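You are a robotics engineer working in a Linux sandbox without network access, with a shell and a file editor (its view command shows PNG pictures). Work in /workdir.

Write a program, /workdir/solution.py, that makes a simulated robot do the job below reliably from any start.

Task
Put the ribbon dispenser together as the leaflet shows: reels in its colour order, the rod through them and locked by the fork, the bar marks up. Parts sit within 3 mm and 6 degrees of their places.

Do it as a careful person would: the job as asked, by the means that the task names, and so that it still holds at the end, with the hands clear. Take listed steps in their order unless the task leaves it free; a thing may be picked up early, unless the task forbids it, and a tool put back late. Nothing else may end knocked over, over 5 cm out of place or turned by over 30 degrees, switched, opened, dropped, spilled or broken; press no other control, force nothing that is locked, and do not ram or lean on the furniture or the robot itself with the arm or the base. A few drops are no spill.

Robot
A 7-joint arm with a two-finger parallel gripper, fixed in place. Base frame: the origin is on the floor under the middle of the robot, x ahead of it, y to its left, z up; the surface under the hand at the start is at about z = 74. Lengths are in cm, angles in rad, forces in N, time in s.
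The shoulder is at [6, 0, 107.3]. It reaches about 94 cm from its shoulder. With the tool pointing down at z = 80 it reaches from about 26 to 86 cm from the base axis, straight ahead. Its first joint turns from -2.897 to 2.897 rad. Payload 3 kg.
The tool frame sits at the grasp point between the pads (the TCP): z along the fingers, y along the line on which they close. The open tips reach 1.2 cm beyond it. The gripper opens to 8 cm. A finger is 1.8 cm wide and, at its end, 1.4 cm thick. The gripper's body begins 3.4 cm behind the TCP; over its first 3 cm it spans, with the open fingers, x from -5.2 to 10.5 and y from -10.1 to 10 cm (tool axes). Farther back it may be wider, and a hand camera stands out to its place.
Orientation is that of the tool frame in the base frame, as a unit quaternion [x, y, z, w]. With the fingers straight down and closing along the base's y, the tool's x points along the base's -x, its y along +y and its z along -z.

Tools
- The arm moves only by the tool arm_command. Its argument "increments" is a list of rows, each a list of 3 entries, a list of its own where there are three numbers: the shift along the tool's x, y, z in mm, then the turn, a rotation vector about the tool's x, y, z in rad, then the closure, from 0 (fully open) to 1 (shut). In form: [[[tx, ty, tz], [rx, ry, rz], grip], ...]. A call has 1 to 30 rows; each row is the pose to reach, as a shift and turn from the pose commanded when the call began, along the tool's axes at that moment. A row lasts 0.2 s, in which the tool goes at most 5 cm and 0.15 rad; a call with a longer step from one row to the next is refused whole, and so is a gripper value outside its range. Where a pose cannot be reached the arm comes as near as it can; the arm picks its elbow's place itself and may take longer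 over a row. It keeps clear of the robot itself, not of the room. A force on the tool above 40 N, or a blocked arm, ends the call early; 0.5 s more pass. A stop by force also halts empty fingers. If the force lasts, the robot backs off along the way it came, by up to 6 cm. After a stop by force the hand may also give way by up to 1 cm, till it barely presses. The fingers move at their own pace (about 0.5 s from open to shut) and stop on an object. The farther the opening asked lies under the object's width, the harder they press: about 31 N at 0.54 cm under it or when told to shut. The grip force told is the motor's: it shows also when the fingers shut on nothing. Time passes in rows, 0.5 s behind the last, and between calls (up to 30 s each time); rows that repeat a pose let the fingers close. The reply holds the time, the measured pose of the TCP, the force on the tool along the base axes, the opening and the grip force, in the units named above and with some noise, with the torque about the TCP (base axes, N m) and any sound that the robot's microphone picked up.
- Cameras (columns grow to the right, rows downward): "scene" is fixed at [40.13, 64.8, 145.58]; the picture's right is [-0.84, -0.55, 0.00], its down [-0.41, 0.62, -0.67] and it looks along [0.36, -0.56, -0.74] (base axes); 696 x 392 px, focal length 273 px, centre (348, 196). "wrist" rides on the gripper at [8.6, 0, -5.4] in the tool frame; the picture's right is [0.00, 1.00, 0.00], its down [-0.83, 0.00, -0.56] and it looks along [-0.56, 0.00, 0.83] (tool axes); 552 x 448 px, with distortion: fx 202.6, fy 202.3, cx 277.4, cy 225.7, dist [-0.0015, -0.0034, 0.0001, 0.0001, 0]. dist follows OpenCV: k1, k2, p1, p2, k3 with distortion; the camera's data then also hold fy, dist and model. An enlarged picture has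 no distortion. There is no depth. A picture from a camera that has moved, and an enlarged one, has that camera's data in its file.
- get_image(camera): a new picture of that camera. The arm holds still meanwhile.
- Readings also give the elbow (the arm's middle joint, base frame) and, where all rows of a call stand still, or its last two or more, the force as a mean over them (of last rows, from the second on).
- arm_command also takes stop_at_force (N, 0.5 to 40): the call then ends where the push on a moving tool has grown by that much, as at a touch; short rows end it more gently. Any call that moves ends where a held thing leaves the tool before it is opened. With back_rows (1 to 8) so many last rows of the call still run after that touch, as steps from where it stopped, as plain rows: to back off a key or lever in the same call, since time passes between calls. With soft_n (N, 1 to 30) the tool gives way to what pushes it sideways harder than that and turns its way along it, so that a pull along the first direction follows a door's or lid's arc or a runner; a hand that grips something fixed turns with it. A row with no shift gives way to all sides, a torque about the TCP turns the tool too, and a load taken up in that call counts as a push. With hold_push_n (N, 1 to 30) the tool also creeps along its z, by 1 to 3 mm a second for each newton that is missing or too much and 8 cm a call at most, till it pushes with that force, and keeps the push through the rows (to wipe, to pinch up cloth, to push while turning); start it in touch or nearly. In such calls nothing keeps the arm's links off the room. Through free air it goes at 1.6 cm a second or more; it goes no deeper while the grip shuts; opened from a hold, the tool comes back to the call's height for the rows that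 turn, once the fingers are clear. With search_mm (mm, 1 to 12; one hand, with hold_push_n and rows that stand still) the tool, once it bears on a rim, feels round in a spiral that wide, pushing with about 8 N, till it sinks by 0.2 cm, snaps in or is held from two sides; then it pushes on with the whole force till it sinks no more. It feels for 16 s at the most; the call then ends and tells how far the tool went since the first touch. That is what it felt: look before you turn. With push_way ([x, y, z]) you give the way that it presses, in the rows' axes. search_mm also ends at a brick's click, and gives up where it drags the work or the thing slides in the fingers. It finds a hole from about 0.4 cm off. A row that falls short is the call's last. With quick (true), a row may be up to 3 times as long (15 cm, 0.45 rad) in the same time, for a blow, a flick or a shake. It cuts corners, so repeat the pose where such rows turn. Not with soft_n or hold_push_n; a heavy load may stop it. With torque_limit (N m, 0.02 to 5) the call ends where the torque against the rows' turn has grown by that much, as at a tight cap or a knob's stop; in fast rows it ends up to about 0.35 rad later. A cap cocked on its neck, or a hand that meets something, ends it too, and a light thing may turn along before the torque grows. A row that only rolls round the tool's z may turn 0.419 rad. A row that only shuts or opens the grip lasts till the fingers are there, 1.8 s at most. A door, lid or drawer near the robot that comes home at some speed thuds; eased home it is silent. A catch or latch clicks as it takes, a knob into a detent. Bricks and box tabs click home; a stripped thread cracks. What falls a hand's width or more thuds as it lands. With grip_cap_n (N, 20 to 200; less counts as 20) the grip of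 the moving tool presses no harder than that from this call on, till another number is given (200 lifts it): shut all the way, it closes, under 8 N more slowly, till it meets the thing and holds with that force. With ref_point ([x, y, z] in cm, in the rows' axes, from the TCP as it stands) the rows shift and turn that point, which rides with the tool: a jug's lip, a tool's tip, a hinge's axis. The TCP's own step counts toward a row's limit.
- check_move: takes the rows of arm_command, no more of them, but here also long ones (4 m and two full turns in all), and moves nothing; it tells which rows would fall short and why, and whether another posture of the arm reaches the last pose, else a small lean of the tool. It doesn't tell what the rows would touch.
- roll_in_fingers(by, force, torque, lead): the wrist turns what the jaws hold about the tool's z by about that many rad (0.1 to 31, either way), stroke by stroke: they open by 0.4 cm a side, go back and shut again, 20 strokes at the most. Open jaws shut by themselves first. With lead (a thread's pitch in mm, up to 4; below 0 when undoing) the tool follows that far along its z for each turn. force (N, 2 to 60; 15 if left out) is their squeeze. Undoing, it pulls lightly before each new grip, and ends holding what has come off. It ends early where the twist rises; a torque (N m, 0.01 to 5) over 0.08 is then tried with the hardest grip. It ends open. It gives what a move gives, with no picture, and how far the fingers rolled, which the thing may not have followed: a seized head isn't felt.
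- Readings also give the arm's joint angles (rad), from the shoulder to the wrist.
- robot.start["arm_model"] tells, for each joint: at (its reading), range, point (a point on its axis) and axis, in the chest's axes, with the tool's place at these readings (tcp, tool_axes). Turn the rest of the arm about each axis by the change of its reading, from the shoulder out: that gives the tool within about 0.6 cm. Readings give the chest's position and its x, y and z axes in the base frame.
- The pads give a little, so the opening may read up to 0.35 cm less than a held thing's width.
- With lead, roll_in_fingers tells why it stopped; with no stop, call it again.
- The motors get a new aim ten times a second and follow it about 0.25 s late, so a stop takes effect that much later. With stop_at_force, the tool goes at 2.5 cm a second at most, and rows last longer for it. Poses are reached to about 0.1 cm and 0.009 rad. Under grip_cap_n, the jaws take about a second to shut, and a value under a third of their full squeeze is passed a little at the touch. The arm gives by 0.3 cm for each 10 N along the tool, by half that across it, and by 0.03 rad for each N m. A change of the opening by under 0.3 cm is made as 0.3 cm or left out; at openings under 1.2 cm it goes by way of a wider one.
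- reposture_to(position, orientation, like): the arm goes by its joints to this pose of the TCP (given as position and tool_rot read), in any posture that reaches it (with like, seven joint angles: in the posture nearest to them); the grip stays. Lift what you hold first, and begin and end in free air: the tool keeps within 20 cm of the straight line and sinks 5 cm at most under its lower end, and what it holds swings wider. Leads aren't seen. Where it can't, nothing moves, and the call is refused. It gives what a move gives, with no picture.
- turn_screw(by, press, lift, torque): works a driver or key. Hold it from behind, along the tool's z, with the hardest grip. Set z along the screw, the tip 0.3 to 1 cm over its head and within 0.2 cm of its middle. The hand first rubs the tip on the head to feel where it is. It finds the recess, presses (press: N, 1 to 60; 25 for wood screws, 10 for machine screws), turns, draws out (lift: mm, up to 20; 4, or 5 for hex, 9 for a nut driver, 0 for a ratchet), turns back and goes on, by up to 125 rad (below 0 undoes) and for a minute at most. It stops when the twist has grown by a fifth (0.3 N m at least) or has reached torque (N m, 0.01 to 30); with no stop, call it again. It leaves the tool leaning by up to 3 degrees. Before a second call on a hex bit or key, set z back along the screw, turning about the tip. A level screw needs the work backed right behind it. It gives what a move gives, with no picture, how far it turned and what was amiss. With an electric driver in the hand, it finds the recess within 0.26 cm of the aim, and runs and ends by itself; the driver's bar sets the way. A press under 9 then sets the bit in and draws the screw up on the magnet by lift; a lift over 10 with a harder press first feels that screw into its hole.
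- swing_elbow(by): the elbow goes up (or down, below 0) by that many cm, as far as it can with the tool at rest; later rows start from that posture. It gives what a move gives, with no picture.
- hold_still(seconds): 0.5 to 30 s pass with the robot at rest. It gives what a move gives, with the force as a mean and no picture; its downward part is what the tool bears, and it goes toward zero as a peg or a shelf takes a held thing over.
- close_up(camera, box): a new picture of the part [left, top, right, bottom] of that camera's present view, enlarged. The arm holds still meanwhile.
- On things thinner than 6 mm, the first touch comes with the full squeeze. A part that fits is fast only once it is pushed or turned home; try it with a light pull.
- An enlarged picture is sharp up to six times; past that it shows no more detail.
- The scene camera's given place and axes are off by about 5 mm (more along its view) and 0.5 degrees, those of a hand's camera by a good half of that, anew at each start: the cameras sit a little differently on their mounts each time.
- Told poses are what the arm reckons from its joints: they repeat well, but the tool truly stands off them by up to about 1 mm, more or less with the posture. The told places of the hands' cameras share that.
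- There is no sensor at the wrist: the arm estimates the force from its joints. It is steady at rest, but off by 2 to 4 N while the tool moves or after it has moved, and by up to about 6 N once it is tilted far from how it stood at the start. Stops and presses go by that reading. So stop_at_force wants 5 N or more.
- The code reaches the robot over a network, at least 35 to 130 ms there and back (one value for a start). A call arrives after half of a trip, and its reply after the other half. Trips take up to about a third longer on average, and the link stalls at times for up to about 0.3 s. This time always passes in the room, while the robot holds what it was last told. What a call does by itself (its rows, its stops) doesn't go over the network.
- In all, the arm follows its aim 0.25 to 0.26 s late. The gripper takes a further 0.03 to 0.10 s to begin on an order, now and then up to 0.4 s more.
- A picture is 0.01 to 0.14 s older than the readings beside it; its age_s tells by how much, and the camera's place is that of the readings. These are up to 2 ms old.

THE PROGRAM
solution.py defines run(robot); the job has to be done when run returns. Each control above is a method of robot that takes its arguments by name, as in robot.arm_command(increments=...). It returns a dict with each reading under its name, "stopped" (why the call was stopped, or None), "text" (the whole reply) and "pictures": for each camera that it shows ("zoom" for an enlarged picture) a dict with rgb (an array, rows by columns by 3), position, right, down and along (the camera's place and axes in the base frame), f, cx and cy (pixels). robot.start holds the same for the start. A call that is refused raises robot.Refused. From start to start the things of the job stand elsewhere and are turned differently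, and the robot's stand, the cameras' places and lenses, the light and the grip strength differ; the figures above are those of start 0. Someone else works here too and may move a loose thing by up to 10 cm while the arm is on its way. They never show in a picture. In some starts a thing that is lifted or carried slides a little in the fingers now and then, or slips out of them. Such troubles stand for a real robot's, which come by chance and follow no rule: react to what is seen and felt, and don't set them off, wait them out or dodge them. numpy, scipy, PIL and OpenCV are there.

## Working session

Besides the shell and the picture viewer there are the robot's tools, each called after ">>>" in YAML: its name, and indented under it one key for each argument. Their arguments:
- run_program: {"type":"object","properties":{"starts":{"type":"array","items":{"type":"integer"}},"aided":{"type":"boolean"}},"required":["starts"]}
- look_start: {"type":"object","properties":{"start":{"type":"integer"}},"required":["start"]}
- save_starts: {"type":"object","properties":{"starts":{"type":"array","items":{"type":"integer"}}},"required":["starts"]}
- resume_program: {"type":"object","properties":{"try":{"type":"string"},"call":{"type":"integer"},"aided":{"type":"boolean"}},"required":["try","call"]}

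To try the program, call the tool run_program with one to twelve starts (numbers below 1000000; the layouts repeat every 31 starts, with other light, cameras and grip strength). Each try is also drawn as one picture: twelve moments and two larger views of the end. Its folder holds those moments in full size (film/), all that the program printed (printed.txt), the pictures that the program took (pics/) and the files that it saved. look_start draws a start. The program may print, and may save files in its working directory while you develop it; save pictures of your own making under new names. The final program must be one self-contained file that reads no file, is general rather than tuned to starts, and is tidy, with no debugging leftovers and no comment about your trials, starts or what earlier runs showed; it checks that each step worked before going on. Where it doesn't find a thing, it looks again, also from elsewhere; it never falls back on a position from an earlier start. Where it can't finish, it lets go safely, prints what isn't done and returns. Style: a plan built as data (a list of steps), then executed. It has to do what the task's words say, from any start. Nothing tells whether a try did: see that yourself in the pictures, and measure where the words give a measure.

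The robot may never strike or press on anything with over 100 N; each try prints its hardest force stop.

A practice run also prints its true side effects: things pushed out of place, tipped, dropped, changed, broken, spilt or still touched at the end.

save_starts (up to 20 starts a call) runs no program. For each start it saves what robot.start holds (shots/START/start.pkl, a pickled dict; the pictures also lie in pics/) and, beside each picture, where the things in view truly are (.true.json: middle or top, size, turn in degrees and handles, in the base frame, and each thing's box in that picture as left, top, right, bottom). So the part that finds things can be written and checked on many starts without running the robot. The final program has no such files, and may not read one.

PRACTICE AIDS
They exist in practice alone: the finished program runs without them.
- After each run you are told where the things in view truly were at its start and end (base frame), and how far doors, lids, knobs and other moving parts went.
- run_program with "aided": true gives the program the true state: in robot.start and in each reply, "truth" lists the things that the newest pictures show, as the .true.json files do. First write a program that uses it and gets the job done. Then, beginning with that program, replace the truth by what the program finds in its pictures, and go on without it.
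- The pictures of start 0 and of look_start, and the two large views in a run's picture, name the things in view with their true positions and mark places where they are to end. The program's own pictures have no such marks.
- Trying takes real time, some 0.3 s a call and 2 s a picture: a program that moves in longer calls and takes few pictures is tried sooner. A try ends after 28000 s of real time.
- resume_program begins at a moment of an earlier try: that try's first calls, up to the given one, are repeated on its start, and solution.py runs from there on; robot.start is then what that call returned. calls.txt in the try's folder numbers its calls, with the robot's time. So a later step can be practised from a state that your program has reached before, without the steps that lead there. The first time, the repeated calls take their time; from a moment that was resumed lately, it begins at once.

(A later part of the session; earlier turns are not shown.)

```bash
cd /workdir && cat src/30_world.py src/40_arm.py src/50_view.py
```

```text
# ------------------------------------------------------------------------------------ world

class Thing:
    def __init__(self, name, shape, pose=None, berth=0.0, kind=None):
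        self.name, self.shape, self.kind = name, shape, kind
        self.berth = berth    # the room it is given beyond its shape
        self.host = None      # the thing in which it is seated, and with which it moves
        self.pose = pose      # None while it is not known
        self.not_at = []      # places where it was looked for in vain

    @property
    def pose(self):
        if self.host is None:
            return self._pose
        return None if self.host.pose is None else self.host.pose @ self._pose

    @pose.setter
    def pose(self, pose):
        self.host = None if pose is None else self.host
        self._pose = pose if self.host is None else inverse(self.host.pose) @ pose

    def ride_on(self, host):
        pose, self.host = self.pose, host
        self.pose = pose

    @property
    def centre(self):
        return moved(self.pose, self.shape.centre)

    def gap(self, points, radii=0.0):
        return self.shape.gap(moved(inverse(self.pose), points), radii + self.berth)


class World:
    """What is known of the table and the things on it."""

    def __init__(self):
        self.things = {}
        self.table_top = 74.0
        self.hub = None      # a place over the table with room on all sides
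        self.held = None
        self.grip = None     # the held thing's pose in the tool frame
        self.add(Thing("column", Shape([lathe(2, [(0, 13), (120, 13)], None, (6, 0, 0), 12)]), SAME))
        for name, kind in CAST:
            self.add(Thing(name, kind.shape, kind=kind))

    def __getitem__(self, name):
        return self.things[name]

    def add(self, thing):
        self.things[thing.name] = thing
        return thing

    def release(self, tool):
        """Leaves the held thing where the hand has it."""
        thing, self.held = self.held, None
        thing.pose = tool @ self.grip
        return thing

    def lose(self, tool):
        """Takes the held thing to have fallen straight down."""
        thing = self.release(tool)
        thing.pose = raised(thing.pose, self.depth(moved(thing.pose, thing.shape.corners)).max())
        return thing

    @contextmanager
    def supposing(self):
        """Lets things be moved in thought, and puts them back afterwards."""
        states = [(thing, vars(thing).copy()) for thing in self.things.values()]
        yield
        for thing, state in states:
            vars(thing).update(state)

    def placed(self, skip=()):
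        return [thing for thing in self.things.values()
                if thing.pose is not None and thing is not self.held and thing not in skip]

    def known(self, *skip):
        """The things whose looks are known, and whose places too."""
        return [thing for thing in self.placed(skip) if thing.kind]

    def on_table(self, points, margin):
        table = self["table"]
        local = moved(inverse(table.pose), points)[..., :2]
        return np.all((local > table.shape.low[:2] + margin)
                      & (local < table.shape.high[:2] - margin), axis=-1)

    def depth(self, points):
        """How far points lie below the table's top, or below a plate that stands on it."""
        floor = np.full(points.shape[:-1], self.table_top)
        for thing in self.known():
            if thing.kind in (DISPENSER, BOARD, TRAY):
                plate = thing.shape.solids[0].corners
                local = moved(inverse(thing.pose), points)[..., :2]
                over = np.all((local > plate.min(0)[:2] + 0.3) & (local < plate.max(0)[:2] - 0.3), -1)
                floor[over] = self.table_top + plate[:, 2].max()
        return floor - points[..., 2]

    def sunk(self, thing):
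        """How deep a loose thing would be in the table, or in the leaflet or the clutter."""
        points = moved(thing.pose, thing.shape.probes)
        solid = [each for each in self.placed() if each.name in ("leaflet", "clutter")]
        return max(0, self.depth(points).max(), *(-each.gap(points).min() - 1 for each in solid))

    def gap(self, points, radii=0.0, skip=()):
        """The least room that these points or balls have, up to 3 cm."""
        low, high = points.min(0), points.max(0)
        room = 3.0
        for thing in self.placed(skip):
            distance = np.linalg.norm(thing.centre - thing.centre.clip(low, high))
            if distance - thing.shape.radius - thing.berth - np.max(radii) < room:
                room = min(room, thing.gap(points, radii).min())
        return room

    def hand_gap(self, tool, opening, skip=()):
        points, radii = hand_probes(opening)
        return self.gap(moved(tool, points), radii, skip)

    def fine_gap(self, tool, opening, thing, stand_in):
        """The hand's room, even from things thinner than its probes, if a thing lay elsewhere."""
        room = self.hand_gap(tool, opening, (thing,))
        hand = Thing("hand", hand_shape(round(opening, 1)), tool)
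        for other in [stand_in] + self.known(thing):
            if room > 0 and other.gap(tool[None, :3, 3])[0] < 12 and other.shape.radius < 13:
                room = min(room, hand.gap(moved(other.pose, other.shape.probes)).min())
        return room

    def thing_gap(self, thing, pose, skip=()):
        return self.gap(moved(pose, thing.shape.probes), skip=(thing, *skip))


# -------------------------------------------------------------------------------------- arm

class Chain:
    """The arm's kinematics, from the model that the robot tells."""

    def __init__(self, start):
        model = start["arm_model"]
        chest = make_pose(start["chest position"], np.array(start["chest axes"]).T)
        self.told = np.array(model["at"])
        self.low, self.high = np.array(model["range"]).T + [[0.06], [-0.06]]
        self.low[3] = max(self.low[3], 0.6)
        self.points = moved(chest, model["point"])
        self.axes = unit(np.array(model["axis"]) @ chest[:3, :3].T)
        self.crosses = np.array([np.cross(np.eye(3), axis) for axis in self.axes])
        rotation = Rotation.from_matrix(chest[:3, :3] @ np.array(model["tool_axes"]).T)
        self.tool = make_pose(moved(chest, model["tcp"]), rotation.as_matrix())

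    def links(self, joints):
        """The points and axes of the joints, and the tool's pose."""
        angles = (joints - self.told)[:, None, None]
        spins = (np.eye(3) + np.sin(angles) * self.crosses
                 + (1 - np.cos(angles)) * (self.crosses @ self.crosses))
        rotation, offset, points, axes = np.eye(3), np.zeros(3), [], []
        for point, axis, spin in zip(self.points, self.axes, spins):
            points.append(rotation @ point + offset)
            axes.append(rotation @ axis)
            rotation = rotation @ spin
            offset = points[-1] - rotation @ point
        return np.array(points), np.array(axes), make_pose(offset, rotation) @ self.tool

    def solve(self, target, joints, free=np.ones(7)):
        """The joint angles near the given ones that reach a pose, or None."""
        for _ in range(25):
            points, axes, tool = self.links(joints)
            error = step_between(tool, target) * (1, 1, 1, 30, 30, 30)
            if np.abs(error).max() < 0.02:
                return joints
            slopes = np.c_[np.cross(axes, tool[:3, 3] - points), 30 * axes].T * free
            step = slopes.T @ np.linalg.solve(slopes @ slopes.T + np.eye(6), error)
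            joints = np.clip(joints + step * min(1, 0.4 / np.abs(step).max()), self.low, self.high)
        return None

    def postures(self, target):
        """Postures that reach a pose, the plainest first."""
        way = target[:3, 3] - 20 * target[:3, 2] - self.points[0]
        fold = 2 * np.arccos(np.clip((np.linalg.norm(way) - 7) / 76, 0.3, 0.9))
        lean = np.arccos(unit(way)[2]) - 0.55 * fold
        awkward = []
        for swivel, flip in itertools.product((0.0, -0.5, 0.5), (1, -1)):
            seed = np.array([np.radians(heading(way)) - swivel, lean, swivel, fold + 0.3, 0, 0, 0])
            seed = self._aim_wrist(seed, target, flip).clip(self.low, self.high)
            joints = self.solve(target, seed, np.arange(7) != 2)
            if joints is not None and self.strain(joints) < 0.8:
                yield joints
            elif joints is not None and self.strain(joints) < 2.2:
                awkward.append(joints)
        yield from sorted(awkward, key=self.strain)

    def _aim_wrist(self, joints, target, flip):
        def angle(start, end, axis):
            return np.arctan2(np.cross(start, end) @ axis, start @ end)

        axes, down = self.links(joints)[1], target[:3, 2]
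        hinge = flip * unit(np.cross(axes[4], down))
        joints[4:6] = angle(axes[5], hinge, axes[4]), angle(axes[4], down, hinge)
        roll = angle(self.links(joints)[2][:3, 0], target[:3, 0], down)
        middle = (self.low[6] + self.high[6]) / 2
        joints[6] = (roll - middle + np.pi) % (2 * np.pi) - np.pi + middle
        return joints

    def strain(self, joints):
        """How awkward a posture is: near the joints' limits, or with the wrist twisted."""
        slack = np.minimum(joints - self.low, self.high - joints)
        return 10 * np.sum((0.2 - slack).clip(0)) + 0.5 * abs(joints[4]) + abs(joints[2])

    def probes(self, joints):
        """Balls that cover the arm from the elbow to the gripper: their centres and radii."""
        points, axes, tool = self.links(joints)
        elbow, wrist, side, down = points[3], points[5], axes[5], tool[:3, 2]
        top = tool[:3, 3] - 20.7 * down
        bulge = wrist + 0.45 * (elbow - wrist) + 4 * side
        limbs = [(elbow - 5 * axes[3], elbow + 5 * axes[3], 7.0), (elbow, wrist, 6.2),
                 (bulge, wrist + 8 * side, 5.5), (wrist, top, 5.5),
                 (top + 6 * down, top - 4 * down, 4.8)]
        centres = [np.linspace(start, end, 7) for start, end, _ in limbs]
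        return np.vstack(centres), np.repeat([radius for *_, radius in limbs], 7)


class Arm:
    """Moves the tool, and keeps its newest readings."""

    def __init__(self, robot, world):
        self.robot, self.world, self.chain = robot, world, Chain(robot.start)
        self.closure = float(np.clip(1 - robot.start["grip_width"] / 8, 0, 1))
        self._note(robot.start)

    def _note(self, reply):
        """Takes in the readings; False if the call was stopped."""
        world, self.reply, self.opening = self.world, reply, reply["grip_width"]
        self.joints = np.array(reply["joint angles"])
        self.pose = make_pose(reply["position"], Rotation.from_quat(reply["tool_rot"]).as_matrix())
        if world.held and self.opening < 0.15:
            raise Trouble(f"the {world.lose(self.pose).name} has slipped out of the fingers")
        return not reply["stopped"]

    def line(self, *poses, speed=20.0, **options):
        """Goes straight from pose to pose, easing in and out; False if it is stopped."""
        way, last = [], self.pose
        for pose in poses:
            distance, angle = apart(last, pose)
            count = int(1.57 * max(distance / (0.2 * speed), angle / 7.5)) + 1
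            step = step_between(last, pose)
            way += [nudged(last, step * np.sin(np.pi / 2 * (k + 1) / count) ** 2)
                    for k in range(count)]
            last = pose
        return self.follow(way + [last], **options)

    def follow(self, way, **options):
        for first in range(0, len(way), 30):
            part, rows = way[first:first + 30], []
            for pose in part:
                step = step_between(np.eye(4), inverse(self.pose) @ pose)
                rows.append([(10 * step[:3]).tolist(), step[3:].tolist(), self.closure])
            if not self._note(self.robot.arm_command(increments=rows, **options)):
                return False
        return True

    def feel(self, goal, force=7.0, care=(0.0, 0.8)):
        """Goes slowly to a pose; False if it meets something on the way.

        It goes slowest while its distance from the goal lies in the range of care."""
        (distance, angle), step = apart(self.pose, goal), step_between(self.pose, goal)
        left, way = distance + angle / 10, []
        while left > 0:
            left = max(left - (0.2 if care[0] <= left < care[1] + 0.5 else 0.5), 0)
            way.append(nudged(self.pose, step * (1 - left / (distance + angle / 10))))
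        return self.follow(way, stop_at_force=force)

    def open(self, width):
        """Sets the fingers' opening; 0 shuts them with their full squeeze."""
        self.closure = float(np.clip(1 - width / 8, 0, 1))
        self.follow([self.pose] * 3)

    def room(self, tool, joints):
        """The least room that the arm, the hand and its load have in this posture."""
        return min(self.hand_room(tool), self.arm_room(joints))

    def hand_room(self, tool):
        world = self.world
        room = world.hand_gap(tool, self.opening)
        return min(room, world.thing_gap(world.held, tool @ world.grip)) if world.held else room

    def arm_room(self, joints, skip=()):
        return self.world.gap(*self.chain.probes(joints), (self.world["column"], *skip))

    def posture(self, *poses, skip=()):
        """A posture at the first pose from which the arm can go on to the others, or None."""
        for joints in self.chain.postures(poses[0]):
            way = self._track(joints, poses[0], poses[1:], 6.0)
            if way is not None and all(self.arm_room(angles, skip) > 0.3
                                       for _, angles in [(poses[0], joints)] + way):
                return joints
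        return None

    def _track(self, joints, start, poses, spacing=2.0):
        """The poses and postures along straight lines, or None where the arm can't follow."""
        way = []
        for pose in list(along_path([start, *poses], spacing))[1:]:
            joints = self.chain.solve(pose, joints)
            if joints is None:
                return None
            way.append((pose, joints))
        return way

    def travel(self, goal, joints=None):
        """Takes the tool through free air to a pose, by a way that keeps clear of everything."""
        joints = self.posture(goal) if joints is None else joints
        if joints is None:
            raise Trouble("a pose is out of reach")
        need = min(1.5, self.room(self.pose, self.joints), self.room(goal, joints)) - 0.2
        distance, angle = apart(self.pose, goal)
        way = self._track(self.joints, self.pose, [goal]) if distance < 25 and angle < 30 else None
        if way is not None and np.abs((way or [(goal, joints)])[-1][1] - joints).max() < 0.35 \
                and all(self.room(*point) > need for point in way):
            arrived = self.line(goal)
        else:
            arrived = self._swing(goal, joints, need)
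        if not arrived:
            raise Trouble(f"the arm was stopped on its way: {self.reply['stopped']}")

    def _swing(self, goal, joints, need):
        """Rises and draws back as far as needed, swings by the joints, and comes down."""
        def detour(pose, lift, pull):
            inward = unit((self.world.hub - pose[:3, 3]) * (1, 1, 0))
            poses = [raised(pose, lift), shift(*(pull * inward)) @ raised(pose, lift)]
            return [each for each, length in zip(poses, (lift, pull)) if length > 0.1]

        top = max(self.pose[2, 3], goal[2, 3])
        choices = itertools.product((0, 3, 7, 12, 20), (0, 8, 18), (0, 8, 18))
        for lift, pull, push in sorted(choices, key=lambda c: 3 * c[0] + c[1] + c[2]):
            leaving = detour(self.pose, max(lift, min(top - self.pose[2, 3], 2 * lift)), pull)
            coming = detour(goal, max(lift, min(top - goal[2, 3], 2 * lift)), push)
            out = self._track(self.joints, self.pose, leaving)
            back = self._track(joints, goal, coming)
            if out is None or back is None:
                continue
            start, end = (out or [(self.pose, self.joints)])[-1], (back or [(goal, joints)])[-1]
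            count = int(np.abs((end[1] - start[1]) * (4, 4, 2, 4, 2, 2, 1)).max() / 0.15) + 2
            arc = [(self.chain.links(angles)[2], angles)
                   for angles in np.linspace(start[1], end[1], count)]
            way = arc[count // 2::-3] + arc[count // 2::3] + arc + out + back
            if all(self.room(*point) > need for point in way):
                return ((not leaving or self.line(*leaving)) and self._reposture(*end)
                        and (not coming or self.line(*coming[-2::-1], goal)))
        raise Trouble("there is no clear way to a pose")

    def _reposture(self, goal, joints):
        count = int(np.abs(joints - self.joints)[:6].max() / 1.0) + 1
        for angles in np.linspace(self.joints, joints, count + 1)[1:]:
            pose = goal if np.allclose(angles, joints) else self.chain.links(angles)[2]
            try:
                reply = self.robot.reposture_to(
                    position=pose[:3, 3].tolist(), like=angles.tolist(),
                    orientation=Rotation.from_matrix(pose[:3, :3]).as_quat().tolist())
            except self.robot.Refused as refusal:
                raise Trouble(f"a move was refused: {refusal}") from refusal
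            if not self._note(reply):
                return False
        return True


# --------------------------------------------------------------------------------- pictures

MOUNT = shift(8.6, 0, -5.4) @ turn("y", -34.22) @ turn("z", 90)   # the camera in the tool frame
WOOD_RGB = np.array([197.0, 158.0, 110.0])   # pictures are balanced so that the table looks so
UNKNOWN, UNSEEN = len(COLOURS), len(COLOURS) + 1

# colour: ranges of hue, saturation and value in a balanced picture
COLOUR_RULES = (
    ("pale", (0, 360), (0, 0.21), (62, 999)),
    ("black", (0, 360), (0, 0.36), (0, 62)),
    ("slate", (192, 228), (0.085, 0.27), (48, 200)),
    ("wood", (27, 38), (0.28, 0.6), (115, 999)),
    ("walnut", (12, 29), (0.26, 0.9), (15, 135)),
    ("yellow", (38, 58), (0.5, 1), (55, 999)),
    ("yellow", (41, 60), (0.25, 1), (55, 999)),
    ("green", (72, 140), (0.22, 1), (35, 999)),
    ("blue", (210, 242), (0.28, 1), (35, 999)),
    ("purple", (255, 312), (0.24, 1), (35, 999)),
    ("red", (350, 371), (0.42, 1), (40, 999)),
    ("pink", (322, 358), (0.22, 0.57), (60, 999)),
)


def hue_saturation_value(rgb):
    return np.moveaxis(cv2.cvtColor(np.float32(rgb), cv2.COLOR_RGB2HSV), -1, 0)


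def name_colours(rgb):
    """The index in COLOURS of each pixel of a balanced picture."""
    hue, saturation, value = hue_saturation_value(rgb)
    labels = np.full(hue.shape, UNKNOWN, np.uint8)
    for name, (first, last), (dull, vivid), (dark, bright) in COLOUR_RULES:
        labels[((hue - first) % 360 <= last - first) & (saturation >= dull) & (saturation <= vivid)
               & (value >= dark) & (value <= bright)] = COLOURS.index(name)
    return labels


def table_colour(rgb):
    """The colour of the wooden table top in a picture, or None if too little of it shows."""
    pixels = cv2.blur(rgb, (3, 3))[::3, ::3]
    hue, saturation, value = hue_saturation_value(pixels)
    wood = (hue > 21) & (hue < 48) & (saturation > 0.38) & (saturation < 0.7) & (value > 70)
    if wood.mean() < 0.03:
        return None
    return np.median(pixels[wood & (value > 0.75 * np.percentile(value[wood], 85))], axis=0)


def fill_hull(image, pixels, value):
    return cv2.fillConvexPoly(image, cv2.convexHull(np.int32(np.round(pixels))), value)


class View:
    """A picture from the wrist camera, free of distortion, and where it was taken from."""

    def __init__(self, picture, camera, opening, load=()):
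        self.picture, self.camera, self.opening = picture, camera, opening
        self.load = load    # the corners of what the hand holds, solid by solid, in the tool frame
        self.f, self.middle = picture["f"], np.array([picture["cx"], picture["cy"]]) - 0.5
        axes = np.c_[picture["right"], picture["down"], picture["along"]]
        self.told = make_pose(picture["position"], Rotation.from_matrix(axes).as_matrix())
        self.rgb = np.ascontiguousarray(picture["rgb"])
        if "dist" in picture:
            lens, ideal = (np.c_[np.diag([self.f, fy, 1])[:, :2], np.r_[self.middle, 1]]
                           for fy in (picture["fy"], self.f))
            maps = cv2.initUndistortRectifyMap(lens, np.array(picture["dist"], float), None, ideal,
                                               self.rgb.shape[1::-1], cv2.CV_32F)
            self.rgb = cv2.remap(self.rgb, *maps, cv2.INTER_CUBIC, borderMode=cv2.BORDER_REPLICATE)
        self.size = np.array(self.rgb.shape[1::-1])

    @property
    def eye(self):
        return shift(*-self.camera.offset) @ self.told @ self.camera.error

    @property
    def tool(self):
        return shift(*-self.camera.offset) @ self.told @ inverse(MOUNT)

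    def project(self, points):
        """The pixels of some points, and their depths."""
        local = moved(inverse(self.eye), points)
        depth = np.maximum(local[..., 2], 0.5)
        return self.middle + self.f * local[..., :2] / depth[..., None], depth

    def cover(self, mask, corners, value):
        """Paints what a convex solid covers of the picture, as far as it lies ahead."""
        depths = moved(inverse(self.eye), corners)[:, 2] - 1
        ahead, behind = corners[depths > 0, None], corners[depths <= 0]
        parts = depths[depths > 0, None] / (depths[depths > 0, None] - depths[depths <= 0])
        cut = (ahead + parts[..., None] * (behind - ahead)).reshape(-1, 3)
        if len(ahead):
            fill_hull(mask, self.project(np.vstack([ahead[:, 0], cut]))[0], value)

    def ground(self, height):
        """Where each pixel's ray meets a level plane."""
        pixels = np.dstack(np.meshgrid(*map(np.arange, self.size)))
        rays = np.insert((pixels - self.middle) / self.f, 2, 1, axis=2) @ self.eye[:3, :3].T
        return self.eye[:3, 3] + rays * (height - self.eye[2, 3]) / rays[..., 2:].clip(None, -0.01)

    def at(self, image, pixels, outside):
        column, row = np.moveaxis(np.round(pixels).astype(int), -1, 0)
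        inside = (column >= 0) & (row >= 0) & (column < self.size[0]) & (row < self.size[1])
        return np.where(inside, image[row * inside, column * inside], outside)

    @cached_property
    def open_pixels(self):
        """Where neither the hand nor its load is in the picture."""
        mask = np.ones(self.rgb.shape[:2], np.uint8)
        for corners in [solid.corners for solid in finger_solids(self.opening)] + list(self.load):
            self.cover(mask, moved(self.tool, corners), 0)
        mask[max(0, int(self.middle[1] + 0.765 * self.f)):] = 0
        reach = 2 * int(self.f * self.camera.doubt / 9) + 1
        return cv2.erode(mask, np.ones((reach, reach), np.uint8)) > 0

    @cached_property
    def labels(self):
        wood, cast = table_colour(self.rgb), self.camera.wood
        brightness = 1.0 if wood is None else wood[:2].sum() / cast[:2].sum()
        balanced = cv2.GaussianBlur(np.float32(self.rgb), (0, 0), 0.6) * WOOD_RGB / cast / brightness
        return np.where(self.open_pixels, name_colours(balanced), UNSEEN).astype(np.uint8)

    @cached_property
    def tones(self):
        return cv2.GaussianBlur(np.sqrt(np.float32(self.rgb) / 255), (0, 0), 0.7)

    def with_load(self):
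        """The same picture, with what the hand holds left in it."""
        return View(self.picture, self.camera, self.opening)

    def colours_at(self, points):
        return self.at(self.labels, self.project(points)[0], UNSEEN)


class Camera:
    """The wrist camera, and what has been learnt of its mount and its colours."""

    def __init__(self, robot, arm):
        self.robot, self.arm = robot, arm
        self.error = np.eye(4)       # its true pose in its told one
        self.offset = np.zeros(3)    # how far its told place is from the one the tool's gives
        self.doubt = 0.5
        picture = robot.start["pictures"]["wrist"]
        wood = table_colour(picture["rgb"])
        self.wood = WOOD_RGB if wood is None else wood
        self.offsets = []
        self.first = self._view(picture)

    def _view(self, picture):
        world = self.arm.world
        solids = world.held.shape.solids if world.held else ()
        view = View(picture, self, self.arm.opening,
                    [moved(world.grip, solid.corners) for solid in solids])
        self.offsets.append(view.told[:3, 3] - (self.arm.pose @ MOUNT)[:3, 3])
        return view

    def take(self):
        return self._view(self.robot.get_image(camera="wrist")["pictures"]["wrist"])

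    def enlarge(self, points):
        """An enlarged picture of the part of the view that holds these points."""
        lens, eye = self.first, self.arm.pose @ MOUNT @ self.error
        local = moved(inverse(eye), points)
        pixels = lens.middle + lens.f * local[:, :2] / np.maximum(local[:, 2:], 0.5)
        low, high = (corner.clip(0, lens.size) for corner in (pixels.min(0), pixels.max(0)))
        size = lens.size * np.clip(np.max((high - low + 14) / lens.size), 1 / 6, 0.9)
        corner = ((low + high - size) / 2).clip(0, lens.size - size)
        frame = [int(value) for value in (*corner, *(corner + size))]
        return self._view(self.robot.close_up(camera="wrist", box=frame)["pictures"]["zoom"])


class TableMap:
    """The table's plane seen from above: where wood shows in some picture, and where not."""
    CELL = 0.5

    def __init__(self, views, height):
        axis = np.arange(-110, 130, self.CELL)
        self.points = np.dstack([*np.meshgrid(axis, axis), np.full((len(axis),) * 2, height)])
        self.colours = np.array([view.colours_at(self.points) for view in views])
        self.seen = (self.colours != UNSEEN).any(0)
        wood = ndimage.binary_opening(self.shows("wood"), iterations=2)
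        patches, count = ndimage.label(wood)
        if count == 0:
            raise Trouble("the table is not to be seen")
        self.wood = patches == 1 + np.argmax(np.bincount(patches.ravel())[1:])
        self.top = fill_hull(np.zeros(wood.shape, np.uint8), np.argwhere(self.wood)[:, ::-1], 1) > 0

    def shows(self, colour):
        return (self.colours == COLOURS.index(colour)).any(0)

    def patches(self, points):
        """The outlines of the broad patches that some of the map's points form."""
        cells = np.round((points[:, :2] - self.points[0, 0, :2]) / self.CELL).astype(int)
        mask = np.zeros(self.seen.shape, np.uint8)
        mask[cells[:, 1], cells[:, 0]] = 1
        mask = cv2.morphologyEx(mask, cv2.MORPH_CLOSE, np.ones((3, 3), np.uint8))
        mask = cv2.morphologyEx(mask, cv2.MORPH_OPEN,
                                cv2.getStructuringElement(cv2.MORPH_ELLIPSE, (17, 17)))
        contours = cv2.findContours(mask, cv2.RETR_EXTERNAL, cv2.CHAIN_APPROX_SIMPLE)[0]
        return [self.points[0, 0, :2] + self.CELL * cv2.boxPoints(cv2.minAreaRect(contour))
                for contour in contours]

    def rectangle(self):
        """The table's frame (x away from the robot) and the top's two corners in it."""
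        beyond = ndimage.binary_dilation(self.seen & ~self.top, iterations=2)
        rim = self.points[self.wood & beyond & ndimage.binary_dilation(self.seen & ~self.wood)]

        def straightness(yaw):
            along = moved(turn("z", -yaw), rim)[:, :2].T
            counts = [np.histogram(side, np.arange(-200, 200, 0.25))[0] for side in along]
            return sum(ndimage.gaussian_filter1d(1.0 * count, 1.5).max() for count in counts)

        yaw = max(np.arange(0, 90, 0.2), key=straightness)
        frames = [turn("z", yaw + quarter) for quarter in (0, 90, 180, 270)]
        cells = self.points[self.wood]
        frame = max(frames, key=lambda each: moved(inverse(each), cells)[:, 0].min())
        return (frame, *np.percentile(moved(inverse(frame), cells)[:, :2], (0.1, 99.9), axis=0))
```

```bash
cd /workdir && cat src/60_fit.py src/70_look.py
```

```text
# ---------------------------------------------------------------------------------- fitting

def agreement_table():
    """How much each colour seen (column) speaks for each colour expected (row)."""
    index = COLOURS.index
    table = np.full((len(COLOURS), len(COLOURS) + 2), -0.5, np.float32)
    table[:, UNKNOWN], table[index("slate")], table[index("ink")] = -0.1, 0.0, 1.0
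    table[:, index("wood")], table[:, UNSEEN] = -1.0, 0.0
    np.fill_diagonal(table, 1.0)
    for expected, seen, worth in [("walnut", "black", 0.3), ("slate", "black", 0.3),
                                  ("ink", "pale", -2.0)]:
        table[index(expected), index(seen)] = worth
    return table


AGREEMENT = agreement_table()
LEVEL = np.array([3, 3, 0.004, 1e-4, 1e-4, 0.3])   # how far a pose may be off: cm, then rad
LOOSE = np.array([1, 1, 1, 0.3, 0.3, 0.3])
IN_HAND = np.array([0.4, 0.08, 0.4, 0.02, 0.15, 0.02])   # along the tool's axes


@dataclass
class Support:
    """How much of what should show of a thing does show: lengths of edge, or areas."""
    met: float
    due: float

    @property
    def share(self):
        return self.met / max(self.due, 1e-6)


def eye_of(view, pose):
    return moved(inverse(pose), view.eye[:3, 3])


def in_sight(points, view, things):
    """Which points are in the picture and hidden by none of the things."""
    sight = view.at(view.open_pixels, view.project(points)[0], False)
    for thing in things:
        if sight.any():
            local = moved(inverse(thing.pose), points[sight])
            sight[sight] = ~thing.shape.hides(local, eye_of(view, thing.pose))
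    return sight


def colour_match(thing, views, others):
    """How much of the thing's visible faces has its colours."""
    points, normals, colours, area = thing.shape.skin
    good = total = 0.0
    for view in views:
        facing = np.sum(unit(eye_of(view, thing.pose) - points) * normals, 1).clip(0) * area
        placed = moved(thing.pose, points)
        facing *= in_sight(placed, view, [thing, *others])
        pixels = view.project(placed)[0]
        worth = np.max([AGREEMENT[colours, view.at(view.labels, pixels + slip, UNSEEN)]
                        for slip in ((0, 0), (1, 0), (-1, 0), (0, 1), (0, -1))], axis=0)
        good, total = good + facing @ (worth > 0), total + facing @ (worth != 0)
    return Support(good, total)


def unexplained(view, world, skip=()):
    """A picture's colours, without those that the room and the known things account for."""
    labels = view.labels.copy()
    pale = labels == COLOURS.index("pale")
    labels[pale & ~world.on_table(view.ground(world.table_top), 0.3)] = UNSEEN
    for thing in world.placed(skip):
        cover = np.zeros(labels.shape, np.uint8)
        for solid in thing.shape.solids:
            if solid.colour:
                view.cover(cover, moved(thing.pose, solid.corners), 1)
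        own = (AGREEMENT[thing.shape.colours] == 1).any(0)[labels]
        labels[(cv2.dilate(cover, np.ones((3, 3), np.uint8)) > 0) & own] = UNSEEN
    return labels


class Search:
    """Finds poses at which a thing would give the colours that some pictures show."""

    def __init__(self, thing, views, world):
        self.kind, self.views, self.world = thing.kind, views, world
        self.random = np.random.default_rng(0)
        points, normals, colours, area = thing.shape.skin
        self.points, self.normals, self.area = points[::2], normals[::2], 2 * area
        self.colours, self.layers = np.unique(colours[::2], return_inverse=True)
        self.labels = [unexplained(view, world, (thing,)) for view in views]

    def spots(self, count=3):
        """The likeliest places on the table, by the thing's telling colour."""
        axis = np.arange(-100.0, 101.0)
        grid = np.dstack([*np.meshgrid(axis, axis), np.full((201, 201), self.world.table_top + 2)])
        shows = sum(view.at(labels, view.project(grid)[0], UNSEEN) == COLOURS.index(self.kind.tell)
                    for view, labels in zip(self.views, self.labels))
        size = 4.0 if self.kind.level else 1.2
        allowed = self.world.on_table(grid, -1) & (np.hypot(grid[..., 0], grid[..., 1]) < 96)
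        heat = ndimage.gaussian_filter(shows * allowed * 1.0, size)
        peaks = (heat == ndimage.maximum_filter(heat, int(2 * size + 3))) & (heat > 0.03)
        return grid[peaks][np.argsort(-heat[peaks])[:count]]

    def guesses(self, spot, count=1500):
        """Poses in which the thing could rest near a spot."""
        kind, random = self.kind, self.random
        poses = np.array(kind.rests)[random.integers(len(kind.rests), size=count)]
        yaws = Rotation.from_euler("z", random.uniform(0, 2 * np.pi, (count, 1)))
        poses[:, :3, :3] = yaws.as_matrix() @ poses[:, :3, :3]
        places = spot + random.normal(size=(count, 3)) * (2.0 if kind.level else 0.8)
        poses[:, :2, 3] = (places - poses[:, :3, :3] @ kind.anchor)[:, :2]
        poses[:, 2, 3] += self.world.table_top
        if not kind.level:
            poses[:, 2, 3] += random.choice((0, 0, 0, 0.6, 0.6, 1.4, 2, 3.2, 5.4), count)
        return poses

    def best(self, guesses):
        """The best score and its pose, bred from the best of some guesses."""
        kind, guesses = self.kind, np.array(guesses)
        rotations = guesses[:, :3, :3]
        anchors = guesses[:, :3, 3] + rotations @ kind.anchor
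        tilting = 0.0 if kind.level else 1.0
        spread = np.r_[1, 1, tilting, np.array([tilting, tilting, 1]) / kind.shape.radius]
        coarse, fine = (self._maps(blur, anchors.mean(0)) for blur in (0.5, 0.12))
        brood = 1
        for maps, kept, size in [(coarse, 40, 0.7), (coarse, 30, 0.5), (coarse, 20, 0.4),
                                 (fine, 12, 0.3), (fine, 8, 0.2), (fine, 4, 0.12), (fine, 2, 0.07),
                                 (fine, 1, 0.0)]:
            scores = self._scores(rotations, anchors - rotations @ kind.anchor, maps).reshape(-1, brood)
            winners = (scores.argmax(1) + brood * np.arange(len(scores)))[np.argsort(-scores.max(1))]
            brood = 25
            parents = np.repeat(winners[:kept], brood)
            steps = self.random.normal(size=(len(parents), 6)) * spread * size
            steps[::brood] = 0
            rotations = Rotation.from_rotvec(steps[:, 3:]).as_matrix() @ rotations[parents]
            anchors = anchors[parents] + steps[:, :3]
            corners = (kind.shape.corners - kind.anchor) @ rotations.transpose(0, 2, 1)
            anchors[:, 2] += tilting * (self.world.depth(corners + anchors[:, None]).max(1) - 0.25).clip(0)
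        return scores.max(), make_pose(anchors[0] - rotations[0] @ kind.anchor, rotations[0])

    def _maps(self, blur, place):
        maps = []
        for view, labels in zip(self.views, self.labels):
            width = blur * view.f / np.linalg.norm(view.eye[:3, 3] - place)
            maps.append(np.array([cv2.GaussianBlur(AGREEMENT[colour][labels], (0, 0), width)
                                  for colour in self.colours]))
        return maps

    def _scores(self, rotations, positions, maps):
        scores = np.zeros(len(positions))
        points = np.float32(self.points @ rotations.transpose(0, 2, 1) + positions[:, None])
        for view, layers in zip(self.views, maps):
            toward = np.einsum("nij,ni->nj", rotations, unit(view.eye[:3, 3] - positions))
            facing = (toward @ self.normals.T).clip(0)
            column, row = np.moveaxis(np.int32(view.project(points)[0] + 0.5), -1, 0)
            inside = (column >= 0) & (row >= 0) & (column < view.size[0]) & (row < view.size[1])
            scores += np.sum(facing * inside * layers[self.layers, row * inside, column * inside], 1)
        return scores * self.area


@dataclass
class Edges:
    """Points of a model's edges, each with the edges in the picture that lie across from it."""
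    points: np.ndarray      # in the base frame
    ways: np.ndarray        # the direction in which a shift of the point shows
    offsets: np.ndarray     # how far that way the picture's edges lie, in cm
    strengths: np.ndarray
    blur: np.ndarray        # how exactly they can be told, in cm
    weights: np.ndarray

    @classmethod
    def seen(cls, thing, view, others, reach):
        points, tangents, first, second, weights = thing.shape.outline
        rays = unit(eye_of(view, thing.pose) - points)
        one, two, bend = (np.sum(a * b, 1) for a, b in ((first, rays), (second, rays), (first, second)))
        keep = np.where((bend > 0.85) & (bend < 0.9999), one * two < 0, np.maximum(one, two) > 0.12)
        points, tangents = moved(thing.pose, points), tangents @ thing.pose[:3, :3].T
        keep[keep] = in_sight(points[keep], view, [thing, *others])
        points, tangents, weights = points[keep], tangents[keep], weights[keep]
        pixels, depths = view.project(points)
        along = unit(view.project(points + 0.01 * tangents)[0] - pixels)
        across = along[:, ::-1] * (-1, 1)
        slant = -np.sum(across * (pixels - view.middle), 1, keepdims=True) / view.f
        ways = np.c_[across, slant] @ view.eye[:3, :3].T
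        scale = view.f / depths * np.linalg.norm(ways, axis=1)
        weights = weights * np.linalg.norm(np.cross(tangents, unit(points - view.eye[:3, 3])), axis=1)
        places, strengths = cls._crossings(view, pixels, along, across, reach * scale + 2)
        return cls(points, unit(ways), places / scale[:, None], strengths,
                   np.hypot(0.7 / scale, 0.015), weights * thing.shape.grain)

    @staticmethod
    def _crossings(view, pixels, along, across, reach):
        """The five strongest steps in colour along a short line through each pixel."""
        if len(pixels) == 0:
            return np.zeros((0, 5)), np.zeros((0, 5))
        widest = min(int(reach.max()) + 5, 70)
        places = np.arange(-widest, widest + 1.0)
        lines = pixels[:, None] + places[:, None] * across[:, None]
        profile = sum(cv2.remap(view.tones, np.float32(lines + side * along[:, None]), None,
                                cv2.INTER_LINEAR, borderMode=cv2.BORDER_REPLICATE)
                      for side in (-3, -1.5, 0, 1.5, 3)) / 5
        slope = np.linalg.norm(profile[:, 2:] - profile[:, :-2], axis=2)
        left, middle, right = slope[:, :-2], slope[:, 1:-1], slope[:, 2:]
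        places = places[2:-2] + 0.5 * (left - right) / np.minimum(left - 2 * middle + right, -1e-6)
        peaks = (middle > left) & (middle >= right) & (np.abs(places) < reach[:, None])
        peaks &= view.at(view.open_pixels, lines[:, 2:-2], False)
        strengths = peaks * middle ** 2 / (middle ** 2 + 0.035 ** 2)
        best = np.argsort(-strengths, axis=1)[:, :5]
        return np.take_along_axis(places * peaks, best, 1), np.take_along_axis(strengths, best, 1)

    @classmethod
    def joined(cls, parts):
        return cls(*(np.concatenate(column) for column in zip(*(vars(p).values() for p in parts))))

    def slopes(self, pivot):
        """How the points' offsets change with a shift of the thing, and a turn about a pivot."""
        return np.c_[self.ways, np.cross(self.points - pivot, self.ways)]

    def settle(self, slopes, steps, prior, expected, widths):
        """Improves some trial steps side by side; gives the best, and how its edges are met."""
        for width in widths:
            blur = np.hypot(self.blur, width)
            misses = self.offsets - (steps @ slopes.T)[..., None]
            pulls = self.strengths * np.exp(-0.5 * (misses / blur[:, None]) ** 2)
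            met = pulls.sum(2)
            aims = np.sum(pulls * self.offsets, 2) / np.maximum(met, 1e-9)
            trust = met / (met + 0.15) * self.weights / blur ** 2
            normal = (trust[..., None] * slopes).transpose(0, 2, 1) @ slopes + prior
            steps = np.linalg.solve(normal, ((trust * aims) @ slopes + prior @ expected)[..., None])
            steps = steps[..., 0]
        worth = pulls.max(2) @ self.weights
        strain = np.sum((steps - expected) @ prior * (steps - expected), 1)
        best = np.argmax(worth - 0.5 * strain)
        return steps[best], Support(worth[best], self.weights.sum())


def align(thing, views, others, spread, reach=0.5, axes=np.eye(3)):
    """Moves a thing's model onto its edges in the pictures; tells how they are met.

    Its pose is taken to be off by about spread, a shift and a turn along these axes."""
    frame = np.kron(np.eye(2), axes)
    prior = frame @ np.diag(1 / np.square(spread)) @ frame.T
    start = thing.pose @ shift(*thing.shape.centre)
    scatter = np.minimum(spread, np.repeat([reach / 2, reach / 2 / thing.shape.radius], 3))
    trials = np.random.default_rng(0).normal(size=(40, 6)) * scatter @ frame.T
    for steps, far, widths in [(np.r_[np.zeros((1, 6)), trials], reach, (0.3, 0.2, 0.12, 0.08, 0.05, 0)),
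                               (np.zeros((1, 6)), reach / 2, (0.06, 0.03, 0, 0)),
                               (np.zeros((1, 6)), reach / 3, (0, 0, 0))]:
        edges = Edges.joined([Edges.seen(thing, view, others, far) for view in views])
        expected = step_between(thing.pose @ shift(*thing.shape.centre), start)
        step, met = edges.settle(edges.slopes(thing.centre), steps, prior, expected,
                                   np.multiply(widths, reach))
        thing.pose = nudged(thing.pose, step, thing.centre)
    return met


def support(thing, views, others):
    """How well a thing's edges are met as it stands."""
    edges = Edges.joined([Edges.seen(thing, view, others, 0.2) for view in views])
    misses = edges.offsets / np.hypot(edges.blur, 0.03)[:, None]
    return Support((edges.strengths * np.exp(-0.5 * misses ** 2)).max(1) @ edges.weights,
                   edges.weights.sum())


def calibrate(camera, thing, views):
    """Finds how the camera sits on its mount, from pictures of a level thing from all sides."""
    spread = np.r_[3, 3, 0.02, 1e-4, 1e-4, 0.3, 0.1, 0.1, 0.1, 0.002, 0.002, 0.002]
    start = thing.pose
    for reach in (1.0, 0.6, 0.3, 0.15, 0.1):
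        parts = [Edges.seen(thing, view, [], reach) for view in views]
        edges = Edges.joined(parts)
        own = [-part.slopes(view.eye[:3, 3]) @ np.kron(np.eye(2), view.eye[:3, :3])
               for part, view in zip(parts, views)]
        steps = np.random.default_rng(0).normal(size=(30, 12)) * spread.clip(0, 0.1) * reach * 2
        steps[:, 5] /= thing.shape.radius
        expected = np.r_[step_between(thing.pose, start), -step_between(SAME, camera.error)]
        step, met = edges.settle(np.c_[edges.slopes(thing.centre), np.vstack(own)], steps,
                                   np.diag(spread ** -2.0), expected,
                                   reach * np.array([0.3, 0.2, 0.15, 0.1, 0.05, 0, 0]))
        thing.pose = nudged(thing.pose, step[:6], thing.centre)
        camera.error = camera.error @ nudged(SAME, step[6:])
    return met


# ---------------------------------------------------------------------------------- looking

GLIMPSED, SEEN, PLAIN = 0.04, 0.17, 0.4   # how well a thing fits: from afar, near by, past doubt


class Lookout:
    """Takes the camera where it is needed, and keeps the world up to date with what it sees."""

    def __init__(self, world, arm, camera):
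        self.world, self.arm, self.camera = world, arm, camera
        self.overviews = [camera.first]
        self.rounds = 0

    def stand_off(self, target, distance, yaw, aim=20.0, tilt=0.0, unlike=()):
        """Puts the camera at a distance from a point, looking along about this yaw.

        The point then lies aim degrees from the tool's axis, and is seen from another side
        than in the views that it is to be unlike."""
        def stray(choice):
            return abs(choice[0]) + 1.5 * choice[1] + 2 * choice[2] + 6 * choice[3]

        choices = itertools.product(range(-160, 181, 20), (0, 15), (0, 15, 30), (0, 6, 12))
        for veer, slant, lean, back in sorted(choices, key=stray):
            sight = turn("y", -min(aim + slant, 45))[:3, 2] * (distance + back)
            tool = tool_down(target, yaw + veer, tilt + lean) @ shift(*(-sight - MOUNT[:3, 3]))
            ray = unit(target - (tool @ MOUNT)[:3, 3])
            if all(ray @ unit(target - view.eye[:3, 3]) < 0.9 for view in unlike) \
                    and self.arm.hand_room(tool) > 1.5:
                joints = self.arm.posture(tool)
                if joints is not None:
                    return self.arm.travel(tool, joints)
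        raise Trouble("there is no place to look from")

    # The table as a whole

    def overview(self):
        """Looks over as much of the table as the arm can reach, each time from other places."""
        world = self.world
        distance, reach, turned = [(38, 62, 0), (32, 66, 12), (34, 50, 6)][self.rounds % 3]
        targets = [moved(turn("z", bearing), (reach, 0, world.table_top))
                   for bearing in np.arange(-180, 180, 24) + turned]
        views = [] if self.rounds else self.overviews
        while True:
            if not self.rounds:
                self.map_table()
            targets.sort(key=lambda point: (not world.on_table(point, 8),
                                            np.linalg.norm(point - self.arm.pose[:3, 3])))
            if not world.on_table(targets[0], 8):
                break
            target = targets.pop(0)
            self.stand_off(target, distance, heading(target), aim=25)
            views.append(self.camera.take())
        self.overviews, self.rounds = views, self.rounds + 1

    def map_table(self):
        """Sets the table, and the walls at its right end and its back."""
        world = self.world
        frame, (front, right), (back, left) = TableMap(self.overviews, world.table_top).rectangle()
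        frame = raised(frame, world.table_top)
        world.add(Thing("table", Shape([box((front, back), (right, left), (-4, 0))]), frame))
        walls = [box((-60, back), (right - 30, right - 0.7), (-74, 150)),
                 box((back, back + 30), (right, left + 60), (-74, 150))]
        world.add(Thing("walls", Shape(walls), frame, berth=0.3))
        world.hub = moved(frame, (45, max(0, right + 45), 0))

    def map_clutter(self):
        """Takes whatever else stands on the table for a tall block."""
        world = self.world
        world.things.pop("clutter", None)
        table = TableMap(self.overviews, world.table_top)
        points = table.points[table.seen & ~table.shows("wood") & world.on_table(table.points, 1)]
        strange = np.any([view.at(unexplained(view, world), view.project(points)[0], UNSEEN) != UNSEEN
                          for view in self.overviews], axis=0)
        for thing in world.known():
            strange &= thing.gap(points + 0.3 * Z) > 1
        blocks = [prism(2, (0, 23), outline, "ink") for outline in table.patches(points[strange])]
        if blocks:
            world.add(Thing("clutter", Shape(blocks), shift(z=world.table_top)))

    def take_stock(self, things):
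        """Finds these things in the overviews, the large ones first."""
        for thing in things:
            thing.pose = None
        large = [thing for thing in things if thing.kind.level]
        for thing in large:
            self.locate(thing, self.overviews, GLIMPSED)
        if large:
            self.map_clutter()
        for thing in things:
            if thing not in large:
                self.locate(thing, self.overviews, GLIMPSED)

    def calibrate(self):
        """Learns how the camera sits, from slanted pictures of the dispenser."""
        dispenser, views = self.world["dispenser"], []
        self.find(dispenser)
        for yaw, tilt, aim in [(-90, 25, 15), (0, -20, 42), (90, 25, 15), (180, -20, 42)]:
            self.stand_off(dispenser.centre, 21, heading(dispenser.centre) + yaw, aim, tilt)
            views.append(self.camera.enlarge(moved(dispenser.pose, dispenser.shape.corners)))
        self.camera.offset = np.mean(self.camera.offsets, axis=0)
        if calibrate(self.camera, dispenser, views).share < 0.35:
            self.camera.error = SAME
            raise Trouble("the pictures of the dispenser don't agree")
        self.camera.doubt = 0.12
        self.world.table_top = dispenser.pose[2, 3]
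        self.map_table()

    def read_order(self):
        """The colours of the reels in the leaflet's view from above, from the fork's end on."""
        leaflet = self.world["leaflet"]
        for yaw in (0, -25, 25):
            while leaflet.pose is None:
                self.find(leaflet)
            drawing = moved(leaflet.pose @ PLAN_VIEW, rectangle(18, 14, 0))
            self.stand_off(drawing.mean(0), 34, heading(leaflet.pose[:3, 1]) + yaw, aim=35, tilt=15)
            views = [self.camera.take(), self.camera.enlarge(drawing)]
            if self.fit(leaflet, views, 1.0) > SEEN:
                bands = [stations(np.array([x, -1.5, 0]), np.array([x, 1.5, 0]), 0.2)
                         for x in REEL_PLACES]
                seen = [views[1].colours_at(moved(leaflet.pose @ PLAN_VIEW, band)) for band in bands]
                order = [colour for band in seen for colour in RIBBONS
                         if np.mean(band == COLOURS.index(colour)) > 0.6]
                if len(set(order)) == len(REEL_PLACES):
                    return order
        raise Trouble("the leaflet can't be read")

    # Single things

    def fit(self, thing, views, reach=0.6, looseness=1.0):
        """Aligns a thing, or its twin if that fits better; tells how well, from 0 to 1."""
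        kind, others, start, trials = thing.kind, self.world.known(thing), thing.pose, []
        spread = LEVEL if kind.level else looseness * LOOSE
        for twin in (SAME, *kind.twins):
            thing.pose = start @ twin
            align(thing, views, others, spread, reach)
            trials.append((align(thing, views, others, spread, 0.7 * reach), thing.pose))
        edges, thing.pose = max(trials, key=lambda trial: trial[0].met - 0.3 * trial[0].due)
        return self.quality(thing, views, edges)

    def quality(self, thing, views, edges):
        colours = colour_match(thing, views, self.world.known(thing))
        sunk = 0 if thing.kind.level else self.world.sunk(thing)
        return (colours.due > 2) * edges.share * colours.share ** 3 / (1 + (sunk / 0.7) ** 4)

    def locate(self, thing, views, least=SEEN):
        """Searches some pictures for a thing; its pose is None if they don't show it."""
        best = 0.0, None
        for pose, looseness, likelihood in self._candidates(thing, views):
            if likelihood > best[0]:
                thing.pose = pose
                quality = self.fit(thing, views, 0.8, looseness)
                if quality > (SEEN if likelihood > 1 else least) and likelihood * quality > best[0]:
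                    best = likelihood * quality, thing.pose
            if best[0] > PLAIN:
                break
        thing.pose = best[1]
        return thing.pose is not None

    def _candidates(self, thing, views):
        """Poses that a thing may have, each with how loosely it is known and how likely it is."""
        world, board, last = self.world, self.world["board"], thing.pose
        if last is not None:
            yield last, 0.3, 1.0
        elif thing.kind is DIVIDER and board.pose is not None:
            for rank, slot in enumerate(board.pose @ slot for slot in BOARD_SLOTS):
                if all(other.gap(slot[None, :3, 3]) > 0.8 for other in world.known(thing, board)):
                    yield slot, 0.03, 100 * 0.4 ** rank
        search = Search(thing, views, world)
        if thing.kind is LEAFLET:
            table = world["table"]
            (front, right, _), (back, left, _) = table.shape.low, table.shape.high
            guesses = [[table.pose @ shift(x, y, 0) @ turn("z", -90)
                        for x in np.arange(front + 20, back - 10, 1.5)
                        for y in np.arange(right + 15, left - 15, 2.0)]]
        else:
            guesses = map(search.guesses, search.spots())
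        found = sorted(map(search.best, guesses), key=lambda result: -result[0])
        found = [(score, pose) for score, pose in found if score > 0 and all(
            np.linalg.norm(moved(pose, thing.shape.centre) - place) > 2 for place in thing.not_at)]
        yield from ((pose, 0.3, 0.95 * (score / found[0][0]) ** 2) for score, pose in found)

    def close_views(self, thing):
        """Two pictures from near a thing, from two sides."""
        centre, views = thing.centre, []
        sides = [heading(centre) + side for side in (-45, 45)]
        facing = heading(-self.arm.pose[:3, 0])
        for yaw in sorted(sides, key=lambda side: abs((side - facing + 180) % 360 - 180)):
            self.stand_off(centre, min(14 + 0.8 * thing.shape.radius, 30), yaw, 25, unlike=views)
            views.append(self.camera.take())
        return views

    def review(self, views, near):
        """Checks the loose things near another one against new pictures, and corrects them."""
        for thing in self.world.known(near):
            if thing.host is None and thing.gap(near.centre[None])[0] < 14:
                others = self.world.known(thing)
                colours = colour_match(thing, views, others)
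                if colours.due > 0.15 * len(views) * thing.shape.radius ** 2 and colours.share < 0.5:
                    self.locate(thing, views)
                elif colours.share > 0.5:
                    align(thing, views, others, 0.2 * (LEVEL if thing.kind.level else LOOSE), 0.4)

    def find(self, thing):
        """Gets a thing's exact pose from close by; searches for it if it is not where it was."""
        world = self.world
        for _ in range(8):
            if thing.pose is None:
                self.overview()
                self.take_stock([each for each in world.things.values()
                                 if each.kind and each.host is None and each is not world.held
                                 and (each.kind.tell == thing.kind.tell or self._is_gone(each))])
                continue
            centre, views = thing.centre, self.close_views(thing)
            if not self.locate(thing, views):
                thing.not_at.append(centre)
            elif np.linalg.norm(thing.centre - centre) < 3:
                thing.not_at.clear()
                self.review(views, thing)
                return views
        thing.not_at.clear()
        raise Trouble(f"the {thing.name} is not to be found")

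    def confirm(self, thing, views):
        """Looks closely from where the hand is, to see that a thing is still as views show it."""
        others, start = self.world.known(thing), thing.pose
        view = self.camera.enlarge(moved(thing.pose, 1.15 * thing.shape.corners))
        align(thing, [view, *views], others, 0.15 * (LEVEL if thing.kind.level else LOOSE), 0.4)
        if self.quality(thing, [view], support(thing, [view], others)) < SEEN:
            thing.pose = start
            raise Trouble(f"the {thing.name} is no longer where it was")

    def check_grip(self, view, looseness=1.0):
        """Corrects the held thing's pose in the hand by a picture."""
        thing, tool, views = self.world.held, view.tool, [view.with_load()]
        thing.pose = tool @ self.world.grip
        edges = align(thing, views, [], looseness * IN_HAND, 0.8 * looseness, tool[:3, :3])
        if self.quality(thing, views, edges) < SEEN:
            raise Trouble(f"the {thing.name} doesn't lie in the hand as it should")
        self.world.grip = inverse(tool) @ thing.pose

    def check_dispenser(self, view, looseness=1.0):
        dispenser = self.world["dispenser"]
        others, start = self.world.known(dispenser), dispenser.pose
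        edges = align(dispenser, [view], others, 0.1 * looseness * LEVEL, 0.6 * looseness)
        if self.quality(dispenser, [view], edges) < SEEN:
            dispenser.pose = start
            self.find(dispenser)
            raise Trouble("the dispenser is no longer where it was")

    def _is_gone(self, thing):
        if thing.pose is None:
            return True
        colours = colour_match(thing, self.overviews, self.world.known(thing))
        return colours.due > 2 and colours.share < (0.85 if thing.kind.level else 0.55)
```

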